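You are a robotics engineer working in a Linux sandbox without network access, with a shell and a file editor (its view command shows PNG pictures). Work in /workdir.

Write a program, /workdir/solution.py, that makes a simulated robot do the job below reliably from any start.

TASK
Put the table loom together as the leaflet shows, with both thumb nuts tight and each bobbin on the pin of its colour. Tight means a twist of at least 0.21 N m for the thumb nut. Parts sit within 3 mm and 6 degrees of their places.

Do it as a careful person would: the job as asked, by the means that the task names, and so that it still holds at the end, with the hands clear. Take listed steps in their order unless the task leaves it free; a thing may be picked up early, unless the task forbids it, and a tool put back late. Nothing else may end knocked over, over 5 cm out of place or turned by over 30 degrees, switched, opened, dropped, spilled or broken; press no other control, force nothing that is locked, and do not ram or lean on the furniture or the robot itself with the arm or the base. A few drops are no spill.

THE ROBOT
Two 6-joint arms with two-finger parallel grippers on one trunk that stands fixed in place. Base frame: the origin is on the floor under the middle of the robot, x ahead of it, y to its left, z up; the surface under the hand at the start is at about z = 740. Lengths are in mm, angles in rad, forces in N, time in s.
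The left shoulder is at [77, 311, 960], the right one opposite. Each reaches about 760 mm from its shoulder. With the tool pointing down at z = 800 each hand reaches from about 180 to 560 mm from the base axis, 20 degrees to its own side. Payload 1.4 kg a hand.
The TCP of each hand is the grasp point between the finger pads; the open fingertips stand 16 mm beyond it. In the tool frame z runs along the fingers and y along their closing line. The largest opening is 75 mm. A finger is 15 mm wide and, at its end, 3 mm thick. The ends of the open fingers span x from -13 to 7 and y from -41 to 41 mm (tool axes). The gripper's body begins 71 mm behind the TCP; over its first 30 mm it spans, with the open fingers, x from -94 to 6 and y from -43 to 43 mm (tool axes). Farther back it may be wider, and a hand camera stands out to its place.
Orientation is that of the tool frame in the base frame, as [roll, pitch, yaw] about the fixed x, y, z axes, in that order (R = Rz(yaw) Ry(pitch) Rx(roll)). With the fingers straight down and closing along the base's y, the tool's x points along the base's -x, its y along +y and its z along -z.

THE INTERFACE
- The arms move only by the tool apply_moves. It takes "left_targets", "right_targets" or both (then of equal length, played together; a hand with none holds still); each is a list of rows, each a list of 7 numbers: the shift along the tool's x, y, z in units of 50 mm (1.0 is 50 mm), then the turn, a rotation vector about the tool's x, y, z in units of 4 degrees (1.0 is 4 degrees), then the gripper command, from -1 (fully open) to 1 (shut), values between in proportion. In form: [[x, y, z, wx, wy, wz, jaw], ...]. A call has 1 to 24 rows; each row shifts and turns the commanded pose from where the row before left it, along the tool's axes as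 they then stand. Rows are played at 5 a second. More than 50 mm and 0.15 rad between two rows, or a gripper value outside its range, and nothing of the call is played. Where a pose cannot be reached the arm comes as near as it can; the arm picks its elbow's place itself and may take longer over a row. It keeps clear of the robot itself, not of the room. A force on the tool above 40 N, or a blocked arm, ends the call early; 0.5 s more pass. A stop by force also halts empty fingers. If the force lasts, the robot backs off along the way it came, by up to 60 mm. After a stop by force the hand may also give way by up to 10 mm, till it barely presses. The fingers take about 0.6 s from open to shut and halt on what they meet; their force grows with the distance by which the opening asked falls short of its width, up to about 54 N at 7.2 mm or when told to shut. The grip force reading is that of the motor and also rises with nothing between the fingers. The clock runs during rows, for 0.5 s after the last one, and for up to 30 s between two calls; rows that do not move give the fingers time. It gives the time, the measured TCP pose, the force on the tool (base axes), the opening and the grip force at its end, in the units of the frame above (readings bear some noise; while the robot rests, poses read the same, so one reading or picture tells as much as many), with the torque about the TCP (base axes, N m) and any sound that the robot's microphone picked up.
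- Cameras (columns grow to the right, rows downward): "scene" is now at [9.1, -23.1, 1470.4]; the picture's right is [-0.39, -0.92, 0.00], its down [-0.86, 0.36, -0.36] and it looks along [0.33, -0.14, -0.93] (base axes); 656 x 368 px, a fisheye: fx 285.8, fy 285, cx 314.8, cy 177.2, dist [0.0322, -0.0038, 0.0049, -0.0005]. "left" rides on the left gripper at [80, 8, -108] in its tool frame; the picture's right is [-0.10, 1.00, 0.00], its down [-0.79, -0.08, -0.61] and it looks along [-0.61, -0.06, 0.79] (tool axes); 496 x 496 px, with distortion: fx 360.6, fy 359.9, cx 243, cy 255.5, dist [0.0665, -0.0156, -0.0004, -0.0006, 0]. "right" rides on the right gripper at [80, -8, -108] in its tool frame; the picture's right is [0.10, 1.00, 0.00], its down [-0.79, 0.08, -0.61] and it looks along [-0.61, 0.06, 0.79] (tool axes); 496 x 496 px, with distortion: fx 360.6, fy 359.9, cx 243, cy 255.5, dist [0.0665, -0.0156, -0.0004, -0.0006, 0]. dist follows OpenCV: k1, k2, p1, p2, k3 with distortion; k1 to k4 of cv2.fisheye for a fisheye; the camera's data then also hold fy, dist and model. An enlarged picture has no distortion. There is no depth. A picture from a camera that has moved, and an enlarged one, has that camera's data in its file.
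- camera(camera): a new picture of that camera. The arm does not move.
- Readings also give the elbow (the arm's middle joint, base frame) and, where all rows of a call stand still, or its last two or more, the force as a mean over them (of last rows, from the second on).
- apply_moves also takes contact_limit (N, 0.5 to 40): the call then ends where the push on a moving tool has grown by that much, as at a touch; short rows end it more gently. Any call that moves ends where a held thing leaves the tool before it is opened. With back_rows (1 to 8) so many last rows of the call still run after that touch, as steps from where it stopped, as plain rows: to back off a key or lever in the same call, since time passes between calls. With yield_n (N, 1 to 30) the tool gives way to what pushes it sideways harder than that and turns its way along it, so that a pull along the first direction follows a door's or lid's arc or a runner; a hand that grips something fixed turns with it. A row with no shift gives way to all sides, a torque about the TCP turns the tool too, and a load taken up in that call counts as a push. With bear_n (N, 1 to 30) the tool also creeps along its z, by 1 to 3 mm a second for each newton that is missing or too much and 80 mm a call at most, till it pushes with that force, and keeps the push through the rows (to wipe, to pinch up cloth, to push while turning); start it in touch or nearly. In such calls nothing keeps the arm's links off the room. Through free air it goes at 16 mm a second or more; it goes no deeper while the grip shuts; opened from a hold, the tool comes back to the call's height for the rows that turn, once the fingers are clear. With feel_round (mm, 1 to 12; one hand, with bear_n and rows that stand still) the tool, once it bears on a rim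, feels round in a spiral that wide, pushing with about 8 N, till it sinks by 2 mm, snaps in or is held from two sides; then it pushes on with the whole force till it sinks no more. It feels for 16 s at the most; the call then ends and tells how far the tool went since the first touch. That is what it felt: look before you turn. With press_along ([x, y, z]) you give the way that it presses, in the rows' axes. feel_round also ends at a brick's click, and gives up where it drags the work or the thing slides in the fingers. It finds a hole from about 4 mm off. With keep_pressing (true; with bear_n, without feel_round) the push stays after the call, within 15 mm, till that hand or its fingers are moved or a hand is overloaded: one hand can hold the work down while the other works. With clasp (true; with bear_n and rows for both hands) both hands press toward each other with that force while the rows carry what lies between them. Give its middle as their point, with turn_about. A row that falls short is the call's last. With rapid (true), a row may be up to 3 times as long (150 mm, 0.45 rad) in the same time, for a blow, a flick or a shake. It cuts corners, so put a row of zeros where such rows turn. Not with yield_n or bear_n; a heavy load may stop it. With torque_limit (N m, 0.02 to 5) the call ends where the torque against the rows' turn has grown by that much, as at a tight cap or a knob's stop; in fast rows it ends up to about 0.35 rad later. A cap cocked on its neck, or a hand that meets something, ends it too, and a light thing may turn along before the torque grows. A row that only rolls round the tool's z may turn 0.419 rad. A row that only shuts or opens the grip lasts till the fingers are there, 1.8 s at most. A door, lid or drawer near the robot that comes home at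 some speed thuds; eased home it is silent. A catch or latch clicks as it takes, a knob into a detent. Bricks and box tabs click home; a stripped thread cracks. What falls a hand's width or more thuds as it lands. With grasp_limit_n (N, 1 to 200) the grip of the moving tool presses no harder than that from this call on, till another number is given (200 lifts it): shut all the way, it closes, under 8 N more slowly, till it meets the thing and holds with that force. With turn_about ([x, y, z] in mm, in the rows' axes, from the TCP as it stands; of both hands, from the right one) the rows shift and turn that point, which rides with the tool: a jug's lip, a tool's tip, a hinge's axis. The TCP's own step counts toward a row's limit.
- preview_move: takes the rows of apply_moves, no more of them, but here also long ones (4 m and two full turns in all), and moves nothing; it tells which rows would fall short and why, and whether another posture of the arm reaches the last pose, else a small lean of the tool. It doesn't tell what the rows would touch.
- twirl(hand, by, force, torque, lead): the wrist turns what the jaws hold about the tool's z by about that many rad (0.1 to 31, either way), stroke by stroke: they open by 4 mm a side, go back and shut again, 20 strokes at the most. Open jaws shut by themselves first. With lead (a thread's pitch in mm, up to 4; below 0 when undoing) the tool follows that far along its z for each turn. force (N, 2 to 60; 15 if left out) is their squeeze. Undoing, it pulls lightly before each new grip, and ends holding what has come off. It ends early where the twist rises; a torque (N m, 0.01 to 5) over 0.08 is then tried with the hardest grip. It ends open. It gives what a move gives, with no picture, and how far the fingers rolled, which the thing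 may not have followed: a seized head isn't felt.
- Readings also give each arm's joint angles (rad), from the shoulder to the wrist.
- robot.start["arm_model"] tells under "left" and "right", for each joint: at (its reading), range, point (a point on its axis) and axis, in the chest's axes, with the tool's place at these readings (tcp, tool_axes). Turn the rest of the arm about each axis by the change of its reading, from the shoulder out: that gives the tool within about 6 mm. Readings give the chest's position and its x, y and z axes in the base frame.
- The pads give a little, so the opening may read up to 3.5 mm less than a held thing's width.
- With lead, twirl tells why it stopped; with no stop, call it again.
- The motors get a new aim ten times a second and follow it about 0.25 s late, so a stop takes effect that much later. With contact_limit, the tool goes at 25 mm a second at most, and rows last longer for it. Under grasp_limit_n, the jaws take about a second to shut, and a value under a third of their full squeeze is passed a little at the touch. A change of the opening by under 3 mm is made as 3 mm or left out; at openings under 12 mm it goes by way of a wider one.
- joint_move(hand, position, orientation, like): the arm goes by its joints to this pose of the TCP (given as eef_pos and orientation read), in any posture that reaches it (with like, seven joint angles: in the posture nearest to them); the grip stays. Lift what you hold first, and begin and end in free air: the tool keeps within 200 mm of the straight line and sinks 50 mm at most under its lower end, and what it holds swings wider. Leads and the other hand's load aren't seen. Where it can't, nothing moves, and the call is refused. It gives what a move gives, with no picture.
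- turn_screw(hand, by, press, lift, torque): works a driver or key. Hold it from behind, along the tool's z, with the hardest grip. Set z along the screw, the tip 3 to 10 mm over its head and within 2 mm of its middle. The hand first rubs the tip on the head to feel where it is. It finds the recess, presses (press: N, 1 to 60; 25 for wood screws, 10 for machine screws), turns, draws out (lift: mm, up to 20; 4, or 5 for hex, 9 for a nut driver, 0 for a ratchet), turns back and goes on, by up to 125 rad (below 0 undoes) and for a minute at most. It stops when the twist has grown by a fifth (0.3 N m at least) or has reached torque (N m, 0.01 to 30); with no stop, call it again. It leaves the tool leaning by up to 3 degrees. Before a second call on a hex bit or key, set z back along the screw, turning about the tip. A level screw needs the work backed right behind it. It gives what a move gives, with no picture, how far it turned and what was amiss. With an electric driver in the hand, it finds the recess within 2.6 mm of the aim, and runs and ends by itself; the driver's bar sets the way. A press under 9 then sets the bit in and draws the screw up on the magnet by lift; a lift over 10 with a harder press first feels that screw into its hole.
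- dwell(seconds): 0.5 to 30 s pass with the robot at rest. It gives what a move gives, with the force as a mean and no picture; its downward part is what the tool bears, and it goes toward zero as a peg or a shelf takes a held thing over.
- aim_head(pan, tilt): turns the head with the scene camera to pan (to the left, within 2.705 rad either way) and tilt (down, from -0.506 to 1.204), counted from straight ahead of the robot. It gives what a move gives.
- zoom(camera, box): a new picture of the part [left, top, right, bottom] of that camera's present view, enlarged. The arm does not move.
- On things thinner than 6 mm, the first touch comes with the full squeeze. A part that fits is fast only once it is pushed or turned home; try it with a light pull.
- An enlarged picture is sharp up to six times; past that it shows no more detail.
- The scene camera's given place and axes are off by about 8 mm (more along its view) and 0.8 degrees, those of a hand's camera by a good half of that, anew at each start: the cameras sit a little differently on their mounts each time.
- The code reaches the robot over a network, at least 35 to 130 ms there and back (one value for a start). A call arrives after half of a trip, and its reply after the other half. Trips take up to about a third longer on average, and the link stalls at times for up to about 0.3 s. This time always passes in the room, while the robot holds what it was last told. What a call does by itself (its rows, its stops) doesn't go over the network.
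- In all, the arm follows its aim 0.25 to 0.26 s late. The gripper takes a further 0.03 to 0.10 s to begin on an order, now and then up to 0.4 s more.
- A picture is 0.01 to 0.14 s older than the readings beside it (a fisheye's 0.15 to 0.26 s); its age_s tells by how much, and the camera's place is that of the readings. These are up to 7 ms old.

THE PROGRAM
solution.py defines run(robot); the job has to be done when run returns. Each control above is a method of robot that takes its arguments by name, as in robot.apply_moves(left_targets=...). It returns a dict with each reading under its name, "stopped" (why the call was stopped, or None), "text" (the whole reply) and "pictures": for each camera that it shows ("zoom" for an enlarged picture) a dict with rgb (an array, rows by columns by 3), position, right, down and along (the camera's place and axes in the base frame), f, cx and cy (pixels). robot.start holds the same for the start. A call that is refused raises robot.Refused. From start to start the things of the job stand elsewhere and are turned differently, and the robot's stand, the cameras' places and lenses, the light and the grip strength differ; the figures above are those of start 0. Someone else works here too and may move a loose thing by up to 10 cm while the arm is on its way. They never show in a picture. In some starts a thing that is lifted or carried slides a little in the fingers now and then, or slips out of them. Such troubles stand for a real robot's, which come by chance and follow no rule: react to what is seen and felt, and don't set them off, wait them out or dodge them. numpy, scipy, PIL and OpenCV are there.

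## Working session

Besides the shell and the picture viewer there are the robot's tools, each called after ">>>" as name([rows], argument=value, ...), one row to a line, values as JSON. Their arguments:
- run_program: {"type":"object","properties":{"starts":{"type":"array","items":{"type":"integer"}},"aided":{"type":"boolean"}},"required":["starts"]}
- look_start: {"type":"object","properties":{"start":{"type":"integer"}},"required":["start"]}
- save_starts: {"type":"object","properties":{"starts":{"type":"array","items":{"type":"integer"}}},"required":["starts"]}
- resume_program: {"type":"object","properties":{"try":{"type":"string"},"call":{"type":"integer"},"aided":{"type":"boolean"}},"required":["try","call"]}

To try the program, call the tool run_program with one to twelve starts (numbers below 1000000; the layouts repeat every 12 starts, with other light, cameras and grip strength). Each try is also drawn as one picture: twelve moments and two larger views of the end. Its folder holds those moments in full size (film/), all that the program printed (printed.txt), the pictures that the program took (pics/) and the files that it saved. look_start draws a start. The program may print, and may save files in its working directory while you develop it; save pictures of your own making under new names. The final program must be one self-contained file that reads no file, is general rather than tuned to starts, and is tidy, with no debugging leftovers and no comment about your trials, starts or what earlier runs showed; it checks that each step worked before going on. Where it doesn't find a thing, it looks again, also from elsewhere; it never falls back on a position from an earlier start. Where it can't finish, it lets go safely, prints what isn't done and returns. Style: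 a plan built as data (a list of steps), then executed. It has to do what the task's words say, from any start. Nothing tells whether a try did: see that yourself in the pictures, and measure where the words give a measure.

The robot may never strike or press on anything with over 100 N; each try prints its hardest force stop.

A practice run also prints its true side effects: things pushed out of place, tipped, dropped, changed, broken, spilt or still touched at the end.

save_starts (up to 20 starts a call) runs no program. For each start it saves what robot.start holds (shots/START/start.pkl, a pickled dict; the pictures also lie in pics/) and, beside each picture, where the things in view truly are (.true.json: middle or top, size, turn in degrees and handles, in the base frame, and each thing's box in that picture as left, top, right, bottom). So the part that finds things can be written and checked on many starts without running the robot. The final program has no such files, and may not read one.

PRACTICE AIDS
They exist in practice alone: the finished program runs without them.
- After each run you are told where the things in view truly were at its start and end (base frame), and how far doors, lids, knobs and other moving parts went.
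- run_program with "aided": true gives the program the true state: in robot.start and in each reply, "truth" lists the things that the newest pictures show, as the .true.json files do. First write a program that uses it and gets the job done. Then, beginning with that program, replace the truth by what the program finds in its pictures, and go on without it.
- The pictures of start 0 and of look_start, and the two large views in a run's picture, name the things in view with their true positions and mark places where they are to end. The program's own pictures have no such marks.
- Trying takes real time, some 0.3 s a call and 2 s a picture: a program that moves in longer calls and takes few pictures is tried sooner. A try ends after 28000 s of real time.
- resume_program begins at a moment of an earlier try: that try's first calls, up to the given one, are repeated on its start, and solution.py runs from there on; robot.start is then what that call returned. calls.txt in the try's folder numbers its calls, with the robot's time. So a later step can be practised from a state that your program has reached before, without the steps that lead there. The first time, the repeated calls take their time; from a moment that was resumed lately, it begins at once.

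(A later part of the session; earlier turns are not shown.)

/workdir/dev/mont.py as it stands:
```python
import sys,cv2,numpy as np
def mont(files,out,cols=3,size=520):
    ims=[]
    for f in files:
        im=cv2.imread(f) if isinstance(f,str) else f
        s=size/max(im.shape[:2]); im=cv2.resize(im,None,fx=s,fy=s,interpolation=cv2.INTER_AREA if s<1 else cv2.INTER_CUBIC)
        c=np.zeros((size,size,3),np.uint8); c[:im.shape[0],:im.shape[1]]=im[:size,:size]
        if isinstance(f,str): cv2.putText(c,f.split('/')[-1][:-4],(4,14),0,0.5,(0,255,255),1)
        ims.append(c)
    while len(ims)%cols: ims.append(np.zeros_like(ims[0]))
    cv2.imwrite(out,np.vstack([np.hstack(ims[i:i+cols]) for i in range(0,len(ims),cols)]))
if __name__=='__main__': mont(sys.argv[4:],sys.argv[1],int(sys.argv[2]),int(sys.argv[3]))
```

```bash
cd /workdir; grep -v "lag \[" runs/021_start3/trace.txt | cut -c1-230
```

```text
[173    3s]   direct 3.7
[173    3s]   leg 3.7 right pick [ 466. -173.  762.] lean 45 az -25 tiltY -0 spare 201 room 0.98 put [607. -49. 869.] lean 45 az 60 tiltY 0 spare 27 room 0.86 grip [-4.9  0.  18.6]
[175   14s]   p001 look left hand [ 0.9 -0.1  0.8  0.1 -0.2  0. ] rest [  0.8 658.5]
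[178   28s]   p002 look right hand [ 0.9  0.5 -1.7 -0.4  0.6  0.1] rest [  0.8 337.6] thumb nut [-1.1  0.8 -0.1 -0.  -0.   0. ] [ 1. 63.]
[180   33s]   p003 look right hand [ 0.2  0.4  0.6 -0.   0.  -0. ] rest [  0.8 216.5] thumb nut [-0.  -0.1  0.  -0.  -0.  -0. ] [ 1. 52.]
[180   33s]   at grip, off [-1.  -0.   0.4 -0.2 -0.  -0.2]
[181   36s]   width 26.0 of 28.4
[183   41s]   p004 look right hand [-0.1 -0.2 -0.8 -0.   0.1  0. ] rest [  0.8 378.8] thumb nut [-0.4  0.  -0.1 -0.  -0.2  0. ] [ 0.9 57. ]
[187   62s]   p005 look right hand [ 1.5 -0.5 -0.2 -0.2 -0.  -0. ] rest [   0.9 1707. ] thumb nut [ 0.1  0.  -0.1  0.1  0.1 -0.1] [ 0.9 65. ]
[190   72s]   p006 look right hand [-0.4 -0.1 -0.6 -0.1  0.1 -0.1] rest [   0.9 1792.4] thumb nut [-0.2 -0.   0.2 -0.  -0.1  0. ] [ 1. 63.]
[190   72s]   over seat, off [-0.9 -0.  -3.6  0.   0.3 -0.1] truth-est [-0.2  0.1 -0.1]
[191   78s]   pressed, off [-0.1  0.3  0.1  0.2 -0.2 -0. ] F [0.  1.3 0.6]
[195   87s]   p007 look right hand [-0.2  0.2 -0.5 -0.1  0.1 -0. ] rest [   0.9 1830.6] thumb nut [-0.1  0.2  0.3 -0.2  0.3 -0. ] [ 1. 80.]
[195   87s]   released, off [-0.1  0.2  0.3 -0.2  0.3  0. ] truth-est [ 0.3 -0.1 -0.9]
[195   87s] ([610.0, -45.0, 857.0], 175.0, 0, [850.0, 865.0], [([609.0, 105.0, 801.0], -90.0), ([610.0, -45.0, 801.0], -90.0)])
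[195   87s] saved state 195
[195   88s]   stroke 6.7 right 9 [609. -56. 865.] lean 68 az 85 tiltY -0 spare 21 room 0.42 -> [602. -53. 865.] lean 68 az 45 tiltY 0 spare 125 room 1.09 [-6.  0. 15.]
[198  100s]   p008 look right hand [ 0.6 -0.  -0.1 -0.1  0.  -0. ] rest [  0.9 635.8] thumb nut [ 0.  -0.  -0.3  0.   0.   0. ] [ 1. 54.]
[200  105s]   p009 look right hand [-0.2 -0.1  0.6 -0.  -0.   0. ] rest [  0.9 465.6] thumb nut [ 0.   0.  -0.3  0.  -0.   0. ] [ 0.9 64. ]
[200  105s]   at grip, off [-0.2 -0.2  2.3 -0.2  0.  -0.1]
[201  113s] stroke 0 limit 10 twist 0.028 T [-7. -6.  3.] F [-1.5 -1.   4.1] w 28.6 ff 8.4 off [-1.9  0.1 -1.1  0.3  0.4  0.9]
[202  117s]    back: twist -0.078 off [-0.8 -0.5  0.2 -0.2  0.3 -0.1]
[203  119s]   p010 look right hand [ 0.4 -0.3  0.1  0.1 -0.1 -0. ] rest [  0.9 521.6] thumb nut [ 0.   0.  -0.1  0.   0.   0. ] [ 0.9 63. ]
[203  119s]    z 101.5 ([610.0, -44.0, 857.0], 136.0, 0, [850.0, 865.0], [([609.0, 105.0, 801.0], -90.0), ([610.0, -45.0, 801.0], -90.0)])
[204  127s] stroke 1 limit 10 twist 0.015 T [-3. -7.  1.] F [-0.3 -0.9  3.5] w 28.1 ff 12.4 off [-0.3  0.9 -0.5  0.4 -0.1  1. ]
[205  131s]    back: twist -0.050 off [-1.3  1.   1.4  0.2  0.1  0.1]
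[206  139s] stroke 2 limit 10 twist 0.031 T [1. 4. 3.] F [0.9 0.8 2.9] w 27.8 ff 11.6 off [ 0.9  0.8 -1.   0.3 -0.6  0.9]
[207  143s]    back: twist -0.043 off [-0.2  1.1  0.3  0.1 -0.1  0.2]
[208  145s]   p011 look right hand [ 0.1 -0.4  0.3  0.  -0.   0. ] rest [  0.9 528. ] thumb nut [ 0.   0.  -0.2  0.  -0.   0. ] [ 0.9 65. ]
[208  145s]    z 101.3 ([610.0, -45.0, 857.0], 59.0, 0, [850.0, 865.0], [([609.0, 105.0, 801.0], -90.0), ([610.0, -45.0, 801.0], -90.0)])
[209  154s] stroke 3 limit 10 twist 0.064 T [ 1. -1.  7.] F [0.6 1.4 1.5] w 26.5 ff 10.6 off [ 0.4  1.  -1.4  0.3 -0.3  0.7]
[210  158s]    back: twist -0.109 off [ 0.6  0.7  1.3  0.  -0.1 -0.2]
[211  167s] stroke 4 limit 10 twist -0.026 T [-1. -6. -2.] F [-0.5  0.3  2.7] w 26.5 ff 11.1 off [-0.2  1.   0.5  0.2 -0.5  0.9]
[212  171s]    back: twist -0.026 off [-1.5  1.2  0.7 -0.2 -0.1  0.1]
[213  172s]   p012 look right hand [-0.1 -0.4 -0.5 -0.   0.   0. ] rest [  0.9 533. ] thumb nut [ 0.   0.  -0.2  0.   0.   0. ] [ 1. 65.]
[213  172s]    z 101.1 ([610.0, -45.0, 857.0], -21.0, 0, [849.0, 864.0], [([609.0, 105.0, 801.0], -90.0), ([610.0, -45.0, 801.0], -90.0)])
[214  180s] stroke 5 limit 10 twist 0.005 T [ 0. -3.  1.] F [-0.5  0.1  1.4] w 27.3 ff 9.6 off [ 0.6 -0.2 -2.   0.5 -0.4  0.3]
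[215  184s]    back: twist -0.055 off [-0.4 -0.1  0.3  0.1  0.   0.3]
[216  193s] stroke 6 limit 10 twist 0.015 T [-3.  5.  1.] F [ 0.4 -0.3  4. ] w 27.8 ff 11.7 off [0.1 0.9 0.2 0.2 0.  0.6]
[217  197s]    back: twist -0.001 off [-0.3  1.8  2.1  0.   0.1 -0. ]
[218  198s]   p013 look right hand [-0.3  0.1 -0.8  0.1  0.   0. ] rest [  0.9 535.6] thumb nut [-0.   0.  -0.2  0.  -0.  -0. ] [ 0.9 64. ]
[218  198s]    z 100.9 ([610.0, -45.0, 857.0], -101.0, 0, [849.0, 864.0], [([609.0, 105.0, 801.0], -90.0), ([610.0, -45.0, 801.0], -90.0)])
[219  206s] stroke 7 limit 10 twist 0.066 T [0. 1. 7.] F [-0.6  0.1  3.2] w 28.1 ff 13.3 off [ 0.1  2.3  0.1  0.3 -0.5  0.9]
[220  210s]    back: twist -0.094 off [-0.5  0.9 -0.8  0.  -0.   0.3]
[221  217s] stroke 8 limit 10 twist 0.057 T [4. 7. 4.] F [3.3 1.1 0.8] w 28.6 ff 11.9 off [ 0.4  0.3  0.1  0.1 -0.4  0.1]
[222  222s]    back: twist -0.106 off [ 0.2  0.7  1.1 -0.  -0.1 -0.1]
[223  223s]   p014 look right hand [-0.3 -0.2  0.2  0.1  0.   0. ] rest [  0.9 524. ] thumb nut [-0.   0.  -0.2  0.  -0.   0. ] [ 0.9 64. ]
[223  223s]    z 100.7 ([610.0, -45.0, 856.0], 179.0, 0, [849.0, 864.0], [([609.0, 105.0, 801.0], -90.0), ([610.0, -45.0, 801.0], -90.0)])
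[224  231s] stroke 9 limit 10 twist 0.024 T [-3. -3.  1.] F [ 0.5 -1.3  2.5] w 28.1 ff 13.6 off [-0.2  1.6  1.3  0.3 -0.3  0.7]
[225  235s]    back: twist -0.063 off [-1.1  0.2  0.1 -0.1  0.1  0. ]
[226  242s] stroke 10 limit 10 twist 0.036 T [-5. -7.  4.] F [-1.2 -0.5  3.5] w 26.5 ff 10.7 off [-1.5  0.4  0.1  0.2  0.3  1.2]
[227  244s]    back: twist -0.027 off [ 0.   1.4  2.3 -0.1 -0.  -0.1]
[228  246s]   p015 look right hand [-0.2 -0.1 -0.7  0.   0.   0. ] rest [  0.9 478.6] thumb nut [ 0.   0.  -0.2  0.  -0.  -0. ] [ 0.9 64. ]
[228  246s]    z 100.5 ([610.0, -45.0, 856.0], 113.0, 0, [849.0, 864.0], [([609.0, 105.0, 801.0], -90.0), ([610.0, -45.0, 801.0], -90.0)])
[229  251s] stroke 11 limit 10 twist 0.038 T [ 0. -4.  4.] F [-0.1  0.2  2.4] w 27.0 ff 13.8 off [ 0.5  1.   0.4  0.5 -0.5  0.7]
[230  255s]    back: twist -0.037 off [ 0.1 -0.1 -0.   0.1 -0.   0.3]
[231  260s] stroke 12 limit 10 twist 0.059 T [  0. -10.   6.] F [-0.8 -0.6  2. ] w 27.8 ff 12.1 off [-0.   0.8 -0.4  0.4 -0.   0.6]
[232  263s]    back: twist -0.019 off [-1.5  1.3  0.9 -0.   0.2 -0.1]
[233  265s]   p016 look right hand [ 0.   0.   0.2 -0.  -0.   0. ] rest [  0.9 532.4] thumb nut [-0.   0.  -0.2  0.  -0.  -0. ] [ 0.9 64. ]
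[233  265s]    z 100.3 ([610.0, -45.0, 856.0], 33.0, 0, [849.0, 864.0], [([609.0, 105.0, 801.0], -90.0), ([610.0, -45.0, 801.0], -90.0)])
[234  273s] stroke 13 limit 10 twist 0.052 T [ 2. -1.  5.] F [1.9 1.4 2.1] w 28.3 ff 11.9 off [ 0.2  1.1 -1.6  0.1 -0.1  0.5]
[235  275s]    back: twist -0.057 off [ 0.4  0.5  1.2  0.  -0.3  0. ]
[236  279s] stroke 14 limit 10 twist 0.072 T [-2. -9.  6.] F [ 0.9 -0.7  1.3] w 28.6 ff 6.4 off [ 0.4  1.1  1.6  0.5 -0.4  0.7]
[237  282s]    back: twist -0.044 off [-0.1  1.6  0.3 -0.1  0.2  0.2]
[238  284s]   p017 look right hand [ 0.1 -0.1 -0.3  0.   0.   0. ] rest [  0.9 477.4] thumb nut [-0.   0.  -0.2  0.  -0.  -0. ] [ 0.9 64. ]
[238  284s]    z 100.0 ([610.0, -45.0, 856.0], -46.0, 0, [848.0, 863.0], [([609.0, 105.0, 801.0], -90.0), ([610.0, -45.0, 801.0], -90.0)])
[239  288s] stroke 15 limit 10 twist 0.070 T [9. 4. 5.] F [4. 1. 1.] w 28.6 ff 11.4 off [-0.   0.9 -0.4  0.4 -0.3  0.4]
[240  290s]    back: twist -0.039 off [-1.7  0.4  0.3  0.1  0.1 -0. ]
[241  295s] stroke 16 limit 10 twist 0.054 T [  1. -10.   6.] F [-2.2 -1.1  2.7] w 28.1 ff 10.8 off [-1.4  0.8 -2.9  0.   0.3  1.1]
[242  298s]    back: twist 0.010 off [-0.5  1.5  1.1 -0.   0.1  0. ]
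[243  300s]   p018 look right hand [ 0.4 -0.2 -0.7 -0.   0.   0. ] rest [  0.9 475.4] thumb nut [ 0.   0.  -0.2  0.  -0.  -0. ] [ 0.9 64. ]
[243  300s]    z 99.8 ([609.0, -45.0, 856.0], -123.0, 0, [848.0, 863.0], [([609.0, 105.0, 801.0], -90.0), ([609.0, -45.0, 801.0], -90.0)])
[244  305s] stroke 17 limit 10 twist 0.026 T [ -5. -10.   3.] F [-1.3 -0.7  2.8] w 26.5 ff 8.1 off [-0.1  0.3 -0.7  0.5 -0.3  0.9]
[245  307s]    back: twist 0.013 off [ 1.1 -0.4  1.2  0.1 -0.4  0.3]
[246  312s] stroke 18 limit 10 twist 0.026 T [1. 2. 3.] F [0.9 1.3 2. ] w 27.0 ff 13.5 off [-0.1  0.9 -1.3  0.4  0.   0.2]
[247  314s]    back: twist -0.022 off [-1.4  1.  -0.  -0.2  0.3 -0.1]
[248  316s]   p019 look right hand [-0.  -0.   0.2  0.   0.   0. ] rest [  0.9 478.4] thumb nut [-0.   0.  -0.2  0.  -0.  -0. ] [ 0.9 64. ]
[248  316s]    z 99.6 ([610.0, -45.0, 855.0], 162.0, 0, [848.0, 863.0], [([609.0, 105.0, 801.0], -90.0), ([610.0, -45.0, 801.0], -90.0)])
[249  320s] stroke 19 limit 10 twist 0.043 T [ 4. -5.  3.] F [2.2 0.  0.6] w 27.6 ff 12.2 off [-0.3  2.1 -0.3  0.4 -0.2  0.8]
[250  323s]    back: twist -0.039 off [-0.2  0.4  0.5 -0.1  0.2  0. ]
[251  328s] stroke 20 limit 10 twist 0.053 T [-4.  1.  5.] F [ 0.  -0.4  2.6] w 28.1 ff 12.1 off [ 0.5  1.6 -0.   0.6 -0.7  1. ]
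[252  332s]    back: twist -0.070 off [ 0.2  1.2  0.2  0.3 -0.2  0.3]
[253  333s]   p020 look right hand [-0.   0.2 -0.1 -0.   0.   0. ] rest [  0.9 482.4] thumb nut [-0.   0.  -0.2  0.  -0.  -0. ] [ 0.9 64. ]
[253  333s]    z 99.4 ([610.0, -45.0, 855.0], 83.0, 0, [848.0, 863.0], [([609.0, 105.0, 801.0], -90.0), ([610.0, -45.0, 801.0], -90.0)])
[254  337s] stroke 21 limit 10 twist 0.067 T [1. 3. 6.] F [1.1 0.1 1.8] w 28.3 ff 12.3 off [ 0.1  1.4  0.3  0.3 -0.3  0.1]
[255  340s]    back: twist -0.030 off [-0.8  1.1  1.5 -0.2 -0.1 -0. ]
[256  344s] stroke 22 limit 10 twist 0.049 T [-2.  4.  5.] F [2.3 1.8 2.4] w 28.3 ff 11.6 off [-0.9  1.4 -1.1  0.5 -0.3  0.5]
[257  347s]    back: twist -0.017 off [-1.6  0.4 -0.9  0.   0.4 -0.1]
[258  348s]   p021 look right hand [ 0.3 -0.1 -0.5 -0.  -0.   0. ] rest [  0.9 481.8] thumb nut [-0.   0.  -0.2  0.  -0.  -0. ] [ 0.9 64. ]
[258  348s]    z 99.2 ([610.0, -45.0, 855.0], 4.0, 0, [847.0, 862.0], [([609.0, 105.0, 801.0], -90.0), ([610.0, -45.0, 801.0], -90.0)])
[259  353s] stroke 23 limit 10 twist 0.019 T [-1.  4.  2.] F [-0.5 -0.3  2. ] w 28.1 ff 13.8 off [-0.1  1.6 -1.2  0.4 -0.3  0.6]
[260  355s]    back: twist 0.022 off [ 0.6  0.8  2.9  0.  -0.2  0.3]
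[261  361s] stroke 24 limit 10 twist 0.036 T [-2. -4.  5.] F [-2.4 -0.6  4.3] w 26.5 ff 7.0 off [-0.   0.4  1.2  0.5 -0.4  0.9]
[262  364s]    back: twist -0.034 off [-0.7  0.2 -0.6  0.1  0.1 -0.3]
[263  365s]   p022 look right hand [-0.3  0.1 -0.2 -0.   0.   0. ] rest [  0.9 477.8] thumb nut [-0.   0.  -0.2  0.   0.   0. ] [ 0.9 63. ]
[263  365s]    z 99.0 ([610.0, -45.0, 855.0], -66.0, 0, [847.0, 862.0], [([609.0, 105.0, 801.0], -90.0), ([610.0, -45.0, 801.0], -90.0)])
[264  369s] stroke 25 limit 10 twist 0.001 T [2. 3. 0.] F [1.3 0.7 1.7] w 27.3 ff 9.6 off [-1.2  2.  -3.   0.3  0.2  0.5]
[265  372s]    back: twist 0.002 off [-0.8  1.4 -0.4 -0.1  0.1  0.2]
[266  376s] stroke 26 limit 10 twist 0.069 T [7. 5. 6.] F [3.1 1.8 1.9] w 27.8 ff 11.8 off [ 0.4  0.7 -2.   0.4 -0.3  0.1]
[267  378s]    back: twist -0.052 off [-0.3  0.8  0.5  0.1 -0.2  0.4]
[268  379s]   p023 look right hand [ 0.4  0.   0.4 -0.  -0.   0. ] rest [  0.9 477.4] thumb nut [ 0.   0.  -0.2  0.  -0.  -0. ] [ 1. 65.]
[268  379s]    z 98.8 ([610.0, -45.0, 855.0], -147.0, 0, [847.0, 862.0], [([609.0, 105.0, 801.0], -90.0), ([610.0, -45.0, 801.0], -90.0)])
[269  383s] stroke 27 limit 10 twist 0.066 T [6. 9. 6.] F [2.2 1.  2.1] w 28.1 ff 12.2 off [ 0.8  2.2  3.1  0.5 -0.7  0.8]
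[270  386s]    back: twist -0.022 off [-0.1  0.2  1.  -0.1  0.  -0.2]
[271  392s] stroke 28 limit 10 twist 0.021 T [-4. -5.  2.] F [-0.9 -0.8  3.8] w 28.3 ff 12.5 off [ 0.1  1.7  1.4  0.3 -0.1  1.1]
[272  395s]    back: twist -0.040 off [-0.4  1.9  2.   0.1  0.2  0.1]
[273  397s]   p024 look right hand [ 0.  -0.  -0.5  0.   0.   0. ] rest [  0.9 486.8] thumb nut [-0.   0.  -0.2  0.  -0.  -0. ] [ 0.9 64. ]
[273  397s]    z 98.6 ([610.0, -45.0, 854.0], 134.0, 0, [847.0, 862.0], [([609.0, 105.0, 801.0], -90.0), ([610.0, -45.0, 801.0], -90.0)])
[274  404s] stroke 29 limit 10 twist 0.021 T [-5. -4.  1.] F [2.1 0.6 2.1] w 28.6 ff 6.3 off [ 1.4  0.9  1.   0.5 -0.8  0.7]
[275  409s]    back: twist -0.018 off [-0.7 -0.  -0.6 -0.1  0.2  0. ]
[276  415s] stroke 30 limit 10 twist 0.035 T [-7. -4.  3.] F [-0.1 -0.7  2.4] w 27.8 ff 11.5 off [-0.   1.9 -0.9  0.5 -0.5  0.8]
[277  420s]    back: twist -0.005 off [-0.6  2.8  2.4  0.2 -0.4  0.3]
[278  421s]   p025 look right hand [ 0.2 -0.1 -0.7  0.   0.   0. ] rest [  0.9 481.2] thumb nut [ 0.   0.  -0.2  0.  -0.   0. ] [ 1. 65.]
[278  421s]    z 98.4 ([610.0, -45.0, 854.0], 56.0, 0, [847.0, 862.0], [([609.0, 105.0, 801.0], -90.0), ([610.0, -45.0, 801.0], -90.0)])
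[279  428s] stroke 31 limit 10 twist 0.020 T [-3.  2.  2.] F [0.9 0.9 3.1] w 26.5 ff 8.9 off [-0.   0.5  0.7  0.5 -0.5  1. ]
[280  431s]    back: twist -0.014 off [ 0.2 -0.8 -0.7 -0.1  0.  -0.1]
[281  438s] stroke 32 limit 10 twist 0.072 T [3. 3. 7.] F [1.1 0.8 1.3] w 26.8 ff 12.9 off [-0.3  0.4 -1.2  0.3 -0.2  0.5]
[282  441s]    back: twist -0.050 off [-1.5  1.5  0.5  0.   0.1  0.3]
[283  442s]   p026 look right hand [ 0.  -0.   0.2 -0.   0.   0. ] rest [  0.9 481.2] thumb nut [ 0.   0.  -0.2  0.  -0.  -0. ] [ 0.9 64. ]
[283  442s]    z 98.2 ([610.0, -45.0, 854.0], -18.0, 0, [846.0, 861.0], [([609.0, 105.0, 801.0], -90.0), ([610.0, -45.0, 801.0], -90.0)])
[284  447s] stroke 33 limit 10 twist 0.026 T [-4. -8.  2.] F [1.  0.1 1.8] w 27.6 ff 13.5 off [ 0.2  1.1  0.4  0.4 -0.3  0.7]
[285  451s]    back: twist 0.017 off [-0.4  1.3  1.1 -0.2 -0.1  0. ]
[286  457s] stroke 34 limit 10 twist 0.026 T [-8. -4.  2.] F [ 0.4 -0.3  2.6] w 28.1 ff 12.4 off [ 0.2 -0.2 -2.1  0.3  0.2  0.6]
[287  461s]    back: twist -0.000 off [-0.1  0.   0.8  0.3  0.3 -0. ]
[288  462s]   p027 look right hand [ 0.3 -0.3 -0.2 -0.  -0.  -0. ] rest [  0.9 473.2] thumb nut [ 0.   0.  -0.2  0.  -0.  -0. ] [ 0.9 64. ]
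[288  462s]    z 97.9 ([610.0, -45.0, 854.0], -97.0, 0, [846.0, 861.0], [([609.0, 105.0, 801.0], -90.0), ([610.0, -45.0, 801.0], -90.0)])
[289  470s] stroke 35 limit 10 twist 0.018 T [-2. -4.  1.] F [ 0.8 -0.3  2.6] w 28.6 ff 8.0 off [-0.1  1.2 -1.9  0.3 -0.3  0.5]
[290  474s]    back: twist -0.053 off [-0.6  1.5  0.2 -0.1 -0.   0.3]
[291  482s] stroke 36 limit 10 twist 0.063 T [4. 8. 5.] F [3.1 1.  0.5] w 28.3 ff 12.3 off [ 0.7  1.7  2.3  0.8 -0.9  0.4]
[292  486s]    back: twist -0.040 off [ 0.2  0.5  1.3  0.1 -0.  -0.2]
[293  488s]   p028 look right hand [-0.2  0.2 -0.1 -0.  -0.   0. ] rest [  0.9 480.2] thumb nut [ 0.   0.  -0.2  0.   0.   0. ] [ 0.9 65. ]
[293  488s]    z 97.7 ([610.0, -45.0, 853.0], -177.0, 0, [846.0, 861.0], [([609.0, 105.0, 801.0], -90.0), ([610.0, -45.0, 801.0], -90.0)])
[294  495s] stroke 37 limit 10 twist 0.060 T [ 6. -5.  6.] F [1.5 1.2 2.1] w 28.1 ff 11.9 off [ 0.1  2.   0.8  0.5 -0.5  1.1]
[295  500s]    back: twist -0.074 off [ 0.1  0.7 -0.4 -0.  -0.1  0.2]
[296  506s] stroke 38 limit 10 twist 0.005 T [  3. -12.   1.] F [-0.3  0.3  1.5] w 27.3 ff 12.1 off [ 0.1  0.  -0.6  0.3 -0.2  0.8]
[297  510s]    back: twist -0.017 off [-2.4  0.9  0.8  0.3  0.2  0.1]
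[298  512s]   p029 look right hand [ 0.3 -0.3 -0.3 -0.  -0.  -0. ] rest [  0.9 478.2] thumb nut [ 0.   0.  -0.2  0.  -0.  -0. ] [ 1. 63.]
[298  512s]    z 97.5 ([610.0, -45.0, 853.0], 107.0, 0, [846.0, 861.0], [([609.0, 105.0, 801.0], -90.0), ([610.0, -45.0, 801.0], -90.0)])
[299  520s] stroke 39 limit 10 twist 0.013 T [-5. -8.  2.] F [-2.  -0.8  4.2] w 26.5 ff 12.6 off [-0.3  1.1  1.6  0.3 -0.4  1.1]
[300  525s]    back: twist -0.080 off [ 0.   1.   0.2 -0.3  0.2  0. ]
[301  533s] stroke 40 limit 10 twist 0.000 T [-8. -4. -1.] F [ 1.1 -0.2  1.3] w 26.8 ff 13.0 off [ 1.5  0.  -1.8  0.4 -0.5  0.7]
[302  537s]    back: twist -0.091 off [ 0.   0.2  0.9  0.1 -0.2 -0.2]
[303  538s]   p030 look right hand [-0.2  0.1  0.  -0.   0.   0. ] rest [  0.9 476.6] thumb nut [ 0.   0.  -0.2  0.  -0.  -0. ] [ 1. 62.]
[303  538s]    z 97.3 ([610.0, -45.0, 853.0], 27.0, 0, [846.0, 861.0], [([609.0, 105.0, 801.0], -90.0), ([610.0, -45.0, 801.0], -90.0)])
[304  546s] stroke 41 limit 10 twist 0.004 T [-2. -6.  0.] F [-1.2 -1.6  3. ] w 27.6 ff 10.3 off [ 0.5  1.  -1.5  0.3 -0.   0.7]
[305  551s]    back: twist -0.078 off [ 0.8  0.9  0.4  0.  -0.1  0.4]
[306  559s] stroke 42 limit 10 twist 0.012 T [-5.  0.  2.] F [0.  1.1 2.8] w 28.1 ff 12.2 off [ 1.   0.3 -0.   0.2 -0.3  0. ]
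[307  563s]    back: twist -0.031 off [-1.   0.2  1.  -0.1  0.2  0. ]
[308  564s]   p031 look right hand [-0.4  0.4 -0.  -0.   0.   0. ] rest [  0.9 483.6] thumb nut [ 0.   0.  -0.2  0.  -0.  -0. ] [ 1. 61.]
[308  564s]    z 97.0 ([610.0, -45.0, 853.0], -54.0, 0, [845.0, 860.0], [([609.0, 105.0, 801.0], -90.0), ([610.0, -45.0, 801.0], -90.0)])
[309  573s] stroke 43 limit 10 twist 0.049 T [-6. -4.  6.] F [-1.1  0.5  3. ] w 28.3 ff 12.5 off [ 0.   1.5  0.8  0.4 -0.3  0.9]
[310  578s]    back: twist -0.007 off [-0.1  0.6  0.5 -0.1 -0.1  0. ]
[311  587s] stroke 44 limit 10 twist 0.016 T [-6. -9.  2.] F [-1.3 -1.   2.7] w 28.6 ff 7.6 off [ 1.1 -0.2 -1.4  0.3 -0.1  0.4]
[312  592s]    back: twist 0.028 off [-0.5  1.9  1.2 -0.   0.1  0.1]
[313  593s]   p032 look right hand [-0.3  0.1 -0.5  0.   0.   0. ] rest [  0.9 481.6] thumb nut [ 0.   0.  -0.2  0.  -0.  -0. ] [ 0.9 58. ]
[313  593s]    z 96.8 ([610.0, -45.0, 853.0], -132.0, 0, [845.0, 860.0], [([609.0, 105.0, 801.0], -90.0), ([610.0, -45.0, 801.0], -90.0)])
[314  602s] stroke 45 limit 10 twist -0.026 T [ -3. -10.  -3.] F [ 0.2 -0.3  2.6] w 28.1 ff 13.1 off [ 1.1  0.2 -1.6  0.2 -0.2  0.8]
[315  607s]    back: twist -0.037 off [-0.7  0.8 -0.   0.1  0.   0.2]
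[316  615s] stroke 46 limit 10 twist 0.007 T [-7. -1.  1.] F [-0.6 -0.2  2.4] w 26.5 ff 8.5 off [-1.3  0.6 -1.3  0.5  0.1  0.5]
[317  619s]    back: twist -0.027 off [-0.2  0.5  1.2 -0.  -0.1 -0. ]
[318  621s]   p033 look right hand [ 0.1  0.   0.1 -0.   0.   0. ] rest [  0.9 471.6] thumb nut [ 0.   0.  -0.2  0.   0.   0. ] [ 0.9 58. ]
[318  621s]    z 96.7 ([610.0, -45.0, 852.0], 158.0, 0, [845.0, 860.0], [([609.0, 105.0, 801.0], -90.0), ([610.0, -45.0, 801.0], -90.0)])
[319  629s] stroke 47 limit 10 twist 0.032 T [-7. -1.  4.] F [-1.1  0.2  3.1] w 26.5 ff 10.2 off [ 0.1  1.9  1.1  0.6 -0.6  0.6]
[320  634s]    back: twist -0.046 off [-0.1  1.   0.3  0.1  0.1  0.1]
[321  642s] stroke 48 limit 10 twist 0.049 T [0. 0. 4.] F [1.4 0.3 2.1] w 27.0 ff 13.6 off [ 0.8  0.1 -0.3  0.3 -0.5  0.4]
[322  646s]    back: twist -0.081 off [-0.6  0.7 -0.6  0.1  0.1 -0. ]
[323  648s]   p034 look right hand [ 0.3 -0.   1.3  0.  -0.1  0. ] rest [  0.9 466.6] thumb nut [-0.   0.  -0.3  0.  -0.  -0. ] [ 0.9 58. ]
[323  648s]    z 96.4 ([610.0, -45.0, 852.0], 74.0, 0, [845.0, 860.0], [([609.0, 105.0, 801.0], -90.0), ([610.0, -45.0, 801.0], -90.0)])
[324  655s] stroke 49 limit 10 twist 0.008 T [-1.  1.  1.] F [-0.5 -0.1  2.3] w 27.8 ff 11.8 off [-0.6  1.8 -0.2  0.3 -0.3  0.7]
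[325  661s]    back: twist -0.043 off [-0.2  0.1  1.8 -0.2 -0.  -0.1]
[326  668s] stroke 50 limit 10 twist 0.090 T [-8.  3.  8.] F [ 1.1 -0.3  3.2] w 28.1 ff 11.7 off [-0.3  1.5  0.5  0.6 -0.6  0.9]
[327  674s]    back: twist -0.033 off [-0.7  2.2 -0.5  0.2 -0.2  0.3]
[328  676s]   p035 look right hand [ 0.1 -0.3  0.5  0.   0.  -0. ] rest [  0.9 467. ] thumb nut [ 0.   0.  -0.2  0.  -0.   0. ] [ 1. 57.]
[328  676s]    z 96.2 ([610.0, -45.0, 852.0], -5.0, 0, [844.0, 859.0], [([609.0, 105.0, 801.0], -90.0), ([610.0, -45.0, 801.0], -90.0)])
[329  684s] stroke 51 limit 10 twist -0.016 T [-2. -1. -2.] F [1.1 0.7 3.6] w 28.6 ff 11.4 off [ 1.3  0.3 -0.2  0.1 -0.2  0.4]
[330  688s]    back: twist -0.060 off [ 0.   0.4  1.  -0.1  0.1 -0. ]
[331  697s] stroke 52 limit 10 twist 0.046 T [ -5. -14.   5.] F [-0.4  0.1  3.3] w 28.3 ff 11.6 off [-0.4  1.2 -1.2  0.3 -0.1  0.9]
[332  701s]    back: twist -0.025 off [-0.7  1.4  0.1 -0.  -0.3  0.1]
[333  702s]   p036 look right hand [ 0.1 -0.4 -0.1  0.   0.  -0. ] rest [  0.9 464. ] thumb nut [ 0.   0.  -0.2  0.  -0.   0. ] [ 1. 56.]
[333  702s]    z 96.0 ([610.0, -45.0, 852.0], -83.0, 0, [844.0, 859.0], [([609.0, 105.0, 801.0], -90.0), ([610.0, -45.0, 801.0], -90.0)])
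[334  710s] stroke 53 limit 10 twist -0.012 T [ 4. -9. -2.] F [1.9 1.2 0.5] w 27.6 ff 12.8 off [ 0.4 -0.9 -2.   0.5  0.2  0.3]
[335  713s]    back: twist -0.058 off [-0.6  0.3  1.1 -0.1  0.6  0.1]
[336  719s] stroke 54 limit 10 twist 0.009 T [ 0. -4.  1.] F [-0.9 -0.7  3.1] w 26.5 ff 11.0 off [-0.1  0.4 -0.8  0.5 -0.2  0.8]
[337  724s]    back: twist -0.019 off [ 0.2  0.9  0.4  0.2 -0.2  0.2]
[338  725s]   p037 look right hand [ 0.2  0.1 -0.1  0.  -0.   0. ] rest [  0.9 466. ] thumb nut [-0.   0.  -0.2  0.  -0.  -0. ] [ 0.9 52. ]
[338  725s]    z 95.8 ([610.0, -45.0, 852.0], -156.0, 0, [844.0, 859.0], [([609.0, 105.0, 801.0], -90.0), ([610.0, -45.0, 801.0], -90.0)])
[339  734s] stroke 55 limit 10 twist 0.144 T [ 5.  2. 13.] F [2.7 0.9 1.2] w 27.0 ff 13.7 off [ 0.1  0.3 -0.5  0.2 -0.7  0.7]
[339  734s] saved state 339
[340  736s]   p038 look right hand [-0.5  0.1 -0.5 -0.   0.  -0. ] rest [  0.9 417.6] thumb nut [-0.   0.   0.2  0.   0.   0. ] [ 0.8 37. ]
[340  736s]     ([609.0, -45.0, 851.0], 164.0, 0, [844.0, 859.0], [([609.0, 105.0, 801.0], -90.0), ([609.0, -45.0, 801.0], -90.0)])
[341  742s]    back: twist -0.050 off [-1.2  0.6  1.7  0.1  0.1 -0.1]
[342  744s]   p039 look right hand [ 0.2  0.  -0.  -0.  -0.   0. ] rest [  0.9 473. ] thumb nut [ 0.   0.  -0.2  0.  -0.  -0. ] [ 0.9 53. ]
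[342  744s]    z 95.7 ([609.0, -45.0, 851.0], 164.0, 0, [844.0, 859.0], [([609.0, 105.0, 801.0], -90.0), ([609.0, -45.0, 801.0], -90.0)])
[343  750s] stroke 56 limit 10 twist 0.116 T [  0. -10.  11.] F [ 0.4 -0.4  2.6] w 28.6 ff 10.0 off [-0.6  1.1 -0.8  0.6 -0.1  0.9]
[344  752s]   p040 look right hand [ 0.2 -0.6  0.9 -0.  -0.1 -0. ] rest [  0.9 417. ] thumb nut [0. 0. 0. 0. 0. 0.] [ 0.8 48. ]
[344  752s]     ([610.0, -45.0, 851.0], 161.0, 0, [844.0, 859.0], [([609.0, 105.0, 801.0], -90.0), ([610.0, -45.0, 801.0], -90.0)])
[345  756s]    back: twist -0.024 off [ 0.1  1.5  0.   0.1  0.  -0. ]
[346  758s]   p041 look right hand [ 0.1  0.  -0.6  0.  -0.   0. ] rest [  0.9 465. ] thumb nut [-0.   0.  -0.1  0.  -0.  -0. ] [ 0.9 48. ]
[346  758s]    z 95.7 ([610.0, -45.0, 851.0], 161.0, 0, [844.0, 859.0], [([609.0, 105.0, 801.0], -90.0), ([610.0, -45.0, 801.0], -90.0)])
[347  763s] stroke 57 limit 10 twist 0.095 T [-1. -7.  9.] F [0.8 0.7 1.5] w 28.6 ff 11.5 off [-0.2  0.6 -1.6  0.2 -0.3  0.5]
[348  765s]   p042 look right hand [ 0.  -0.6  0.5  0.  -0.1 -0. ] rest [  0.9 416. ] thumb nut [-0.  0.  0. -0. -0. -0.] [ 0.9 38. ]
[348  765s]     ([610.0, -45.0, 851.0], 158.0, 0, [844.0, 859.0], [([609.0, 105.0, 801.0], -90.0), ([610.0, -45.0, 801.0], -90.0)])
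[349  770s]    back: twist -0.048 off [-0.1  0.9 -0.4 -0.3 -0.   0.4]
[350  772s]   p043 look right hand [-0.  -0.3  0.2  0.   0.   0. ] rest [  0.9 466. ] thumb nut [-0.  0. -0. -0.  0.  0.] [ 0.9 50. ]
[350  772s]    z 95.7 ([610.0, -45.0, 851.0], 158.0, 0, [844.0, 859.0], [([609.0, 105.0, 801.0], -90.0), ([610.0, -45.0, 801.0], -90.0)])
[351  778s] stroke 58 limit 14 twist 0.101 T [-4. -2.  9.] F [ 1.  -0.4  1.8] w 28.3 ff 16.4 off [ 1.6  1.  -0.4  0.6 -1.1  0.4]
[352  779s]   p044 look right hand [-0.8  0.6 -0.7  0.  -0.   0. ] rest [  0.9 416. ] thumb nut [-0.  -0.   0.2  0.  -0.   0. ] [ 0.9 38. ]
[352  779s]     ([610.0, -46.0, 851.0], 158.0, 1, [844.0, 859.0], [([609.0, 105.0, 801.0], -90.0), ([610.0, -45.0, 801.0], -90.0)])
[353  784s]    back: twist -0.019 off [-1.1  1.5  1.6  0.3  0.2  0.1]
[354  785s]   p045 look right hand [ 0.1 -0.1 -0.2  0.  -0.  -0. ] rest [  0.9 469. ] thumb nut [ 0.   0.  -0.1  0.   0.   0. ] [ 1. 50.]
[354  785s]    z 95.7 ([610.0, -45.0, 851.0], 158.0, 0, [844.0, 859.0], [([609.0, 105.0, 801.0], -90.0), ([610.0, -45.0, 801.0], -90.0)])
[355  792s] stroke 59 limit 18 twist 0.128 T [ 6.  2. 11.] F [2.3 1.6 1.8] w 28.3 ff 17.7 off [ 0.8  0.6 -2.2  0.4 -0.9  0.8]
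[356  793s]   p046 look right hand [-0.5  0.6  0.6  0.  -0.   0. ] rest [  0.9 413. ] thumb nut [-0.   0.   0.1  0.   0.   0. ] [ 0.9 38. ]
[356  793s]     ([610.0, -45.0, 851.0], 155.0, 0, [844.0, 859.0], [([609.0, 105.0, 801.0], -90.0), ([610.0, -45.0, 801.0], -90.0)])
[357  798s]    back: twist -0.017 off [-0.4  0.8 -0.7 -0.1  0.4  0.1]
[358  800s]   p047 look right hand [ 0.4 -0.1  0.   0.  -0.  -0. ] rest [  0.9 470. ] thumb nut [-0.   0.  -0.1  0.  -0.  -0. ] [ 1. 50.]
[358  800s]    z 95.7 ([610.0, -45.0, 851.0], 155.0, 0, [844.0, 859.0], [([609.0, 105.0, 801.0], -90.0), ([610.0, -45.0, 801.0], -90.0)])
[358  800s] saved state 358
[358  800s] end; robot time 763 cpu 37 clock None
```

View /workdir/runs/021_start3/film.png

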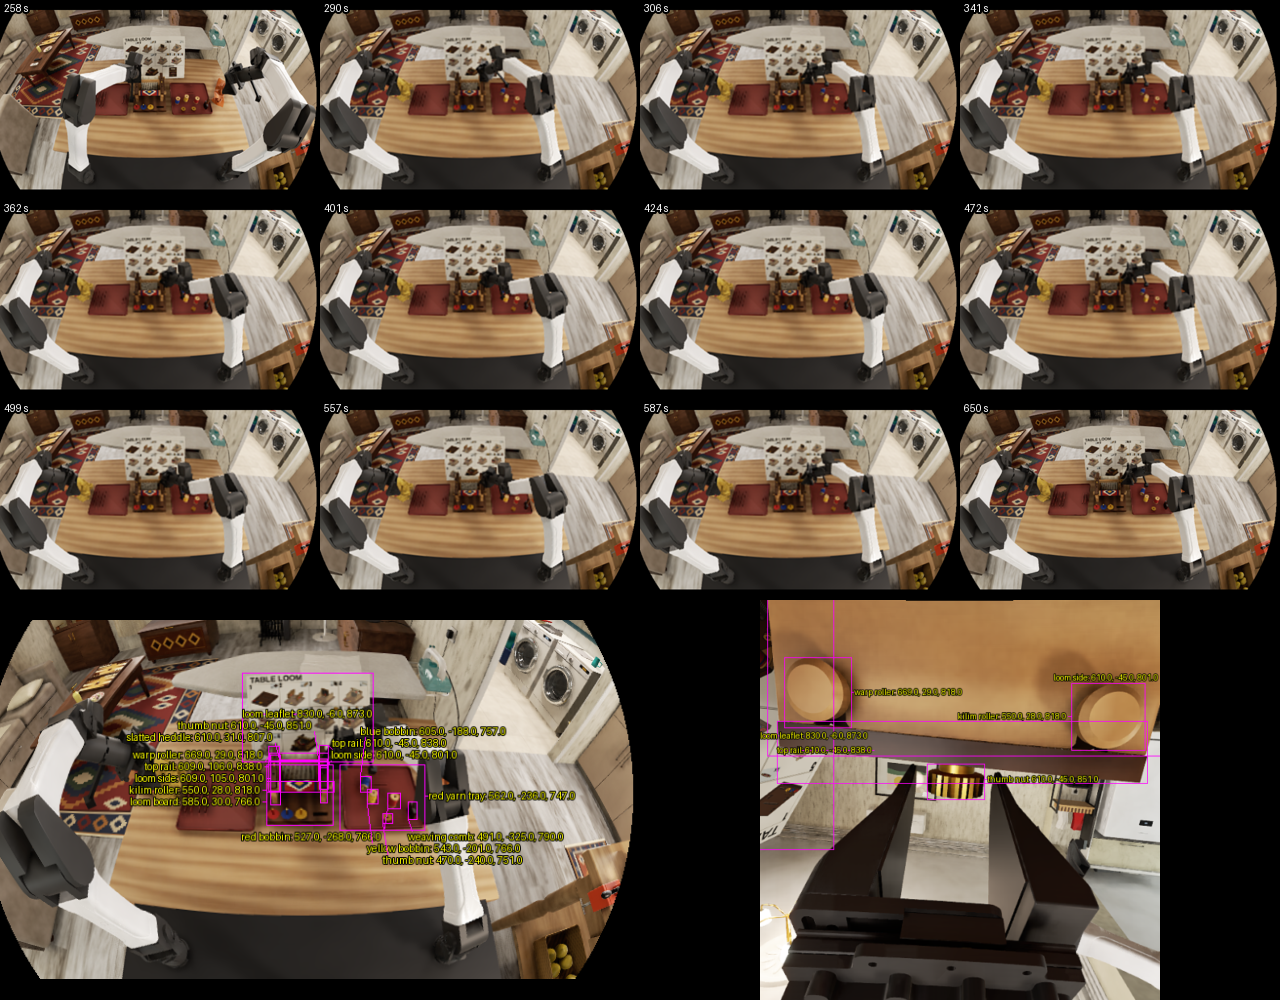

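```bash
cd /workdir; ls runs/021_start3/film; grep -n "lag" runs/021_start3/trace.txt | head -8 | cut -c1-200; sed -n 174,196p runs/021_start3/calls.txt | tr '\n' ';'; python3 dev/mont.py /tmp/m.png 4 400 runs/021_start3/ov/p00{2,3,4,51}.jpg
```

```text
00_258s.png
01_290s.png
02_306s.png
03_341s.png
04_362s.png
05_401s.png
06_424s.png
07_472s.png
08_499s.png
09_557s.png
10_587s.png
11_650s.png
4:[177   25s]     lag [ 1.4 -0.3 -0.7 -0.3  0.  -0.2] bias [-1.8  1.5  1.9  0.1 -0.2  0.2] trail [ 1.  1.  1. -1.  1.  1.]
6:[179   31s]     lag [1.2 0.5 0.1 0.2 0.  0.2] bias [-0.4  1.2  1.1 -0.1 -0.2 -0.1] trail [ 1.  1.  1. -1.  1.  1.]
11:[185   57s]     lag [-0.7 -0.1 -0.2  0.3 -0.3  0.1] bias [ 0.7  1.7  1.3  0.1 -0.2  0.1] trail [-1.   0.3  1.  -1.  -1.  -1. ]
13:[188   68s]     lag [ 0.8  0.2  3.3  0.  -0.2 -0.2] bias [-0.   1.6  1.1  0.4 -0.5  0.2] trail [-1.  1.  1. -1. -1. -1.]
22:[197   97s]     lag [-1.2 -1.5 -2.1 -0.4  0.6 -0.1] bias [ 0.7  1.8  4.4  0.4 -0.7  0.1] trail [-1.  1.  1. -1. -1. -1.]
24:[199  102s]     lag [-0.3  0.1 -1.3  0.2 -0.   0.3] bias [-0.4  0.3  2.3  0.  -0.1 -0. ] trail [-1.   1.   1.  -1.  -1.  -0.9]
29:[202  117s]     lag [ 0.3  1.3  0.5  0.2 -0.3  0.2] bias [-0.7  0.4  1.   0.2 -0.1  0.2] trail [-1.  1. -1.  1. -1. -1.]
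34:[205  131s]     lag [ 0.9 -0.2 -0.6 -0.2 -0.1 -0. ] bias [-0.4  1.8  1.4  0.4 -0.4  0.4] trail [-1.  1. -1.  1. -1. -1.]
174 265.2 s apply_moves;175 265.3 s zoom;176 271.2 s apply_moves;177 273.2 s apply_moves;178 273.2 s zoom;179 275.7 s apply_moves;180 275.8 s zoom;181 277.7 s apply_moves;182 279.0 s apply_moves;183 279.0 s zoom;184 284.3 s apply_moves;185 286.5 s apply_moves;186 286.6 s zoom;187 286.6 s zoom;188 289.8 s apply_moves;189 289.9 s zoom;190 289.9 s zoom;191 292.7 s apply_moves;192 294.4 s apply_moves;193 295.7 s apply_moves;194 295.8 s zoom;195 295.8 s zoom;196 301.1 s apply_moves;
```

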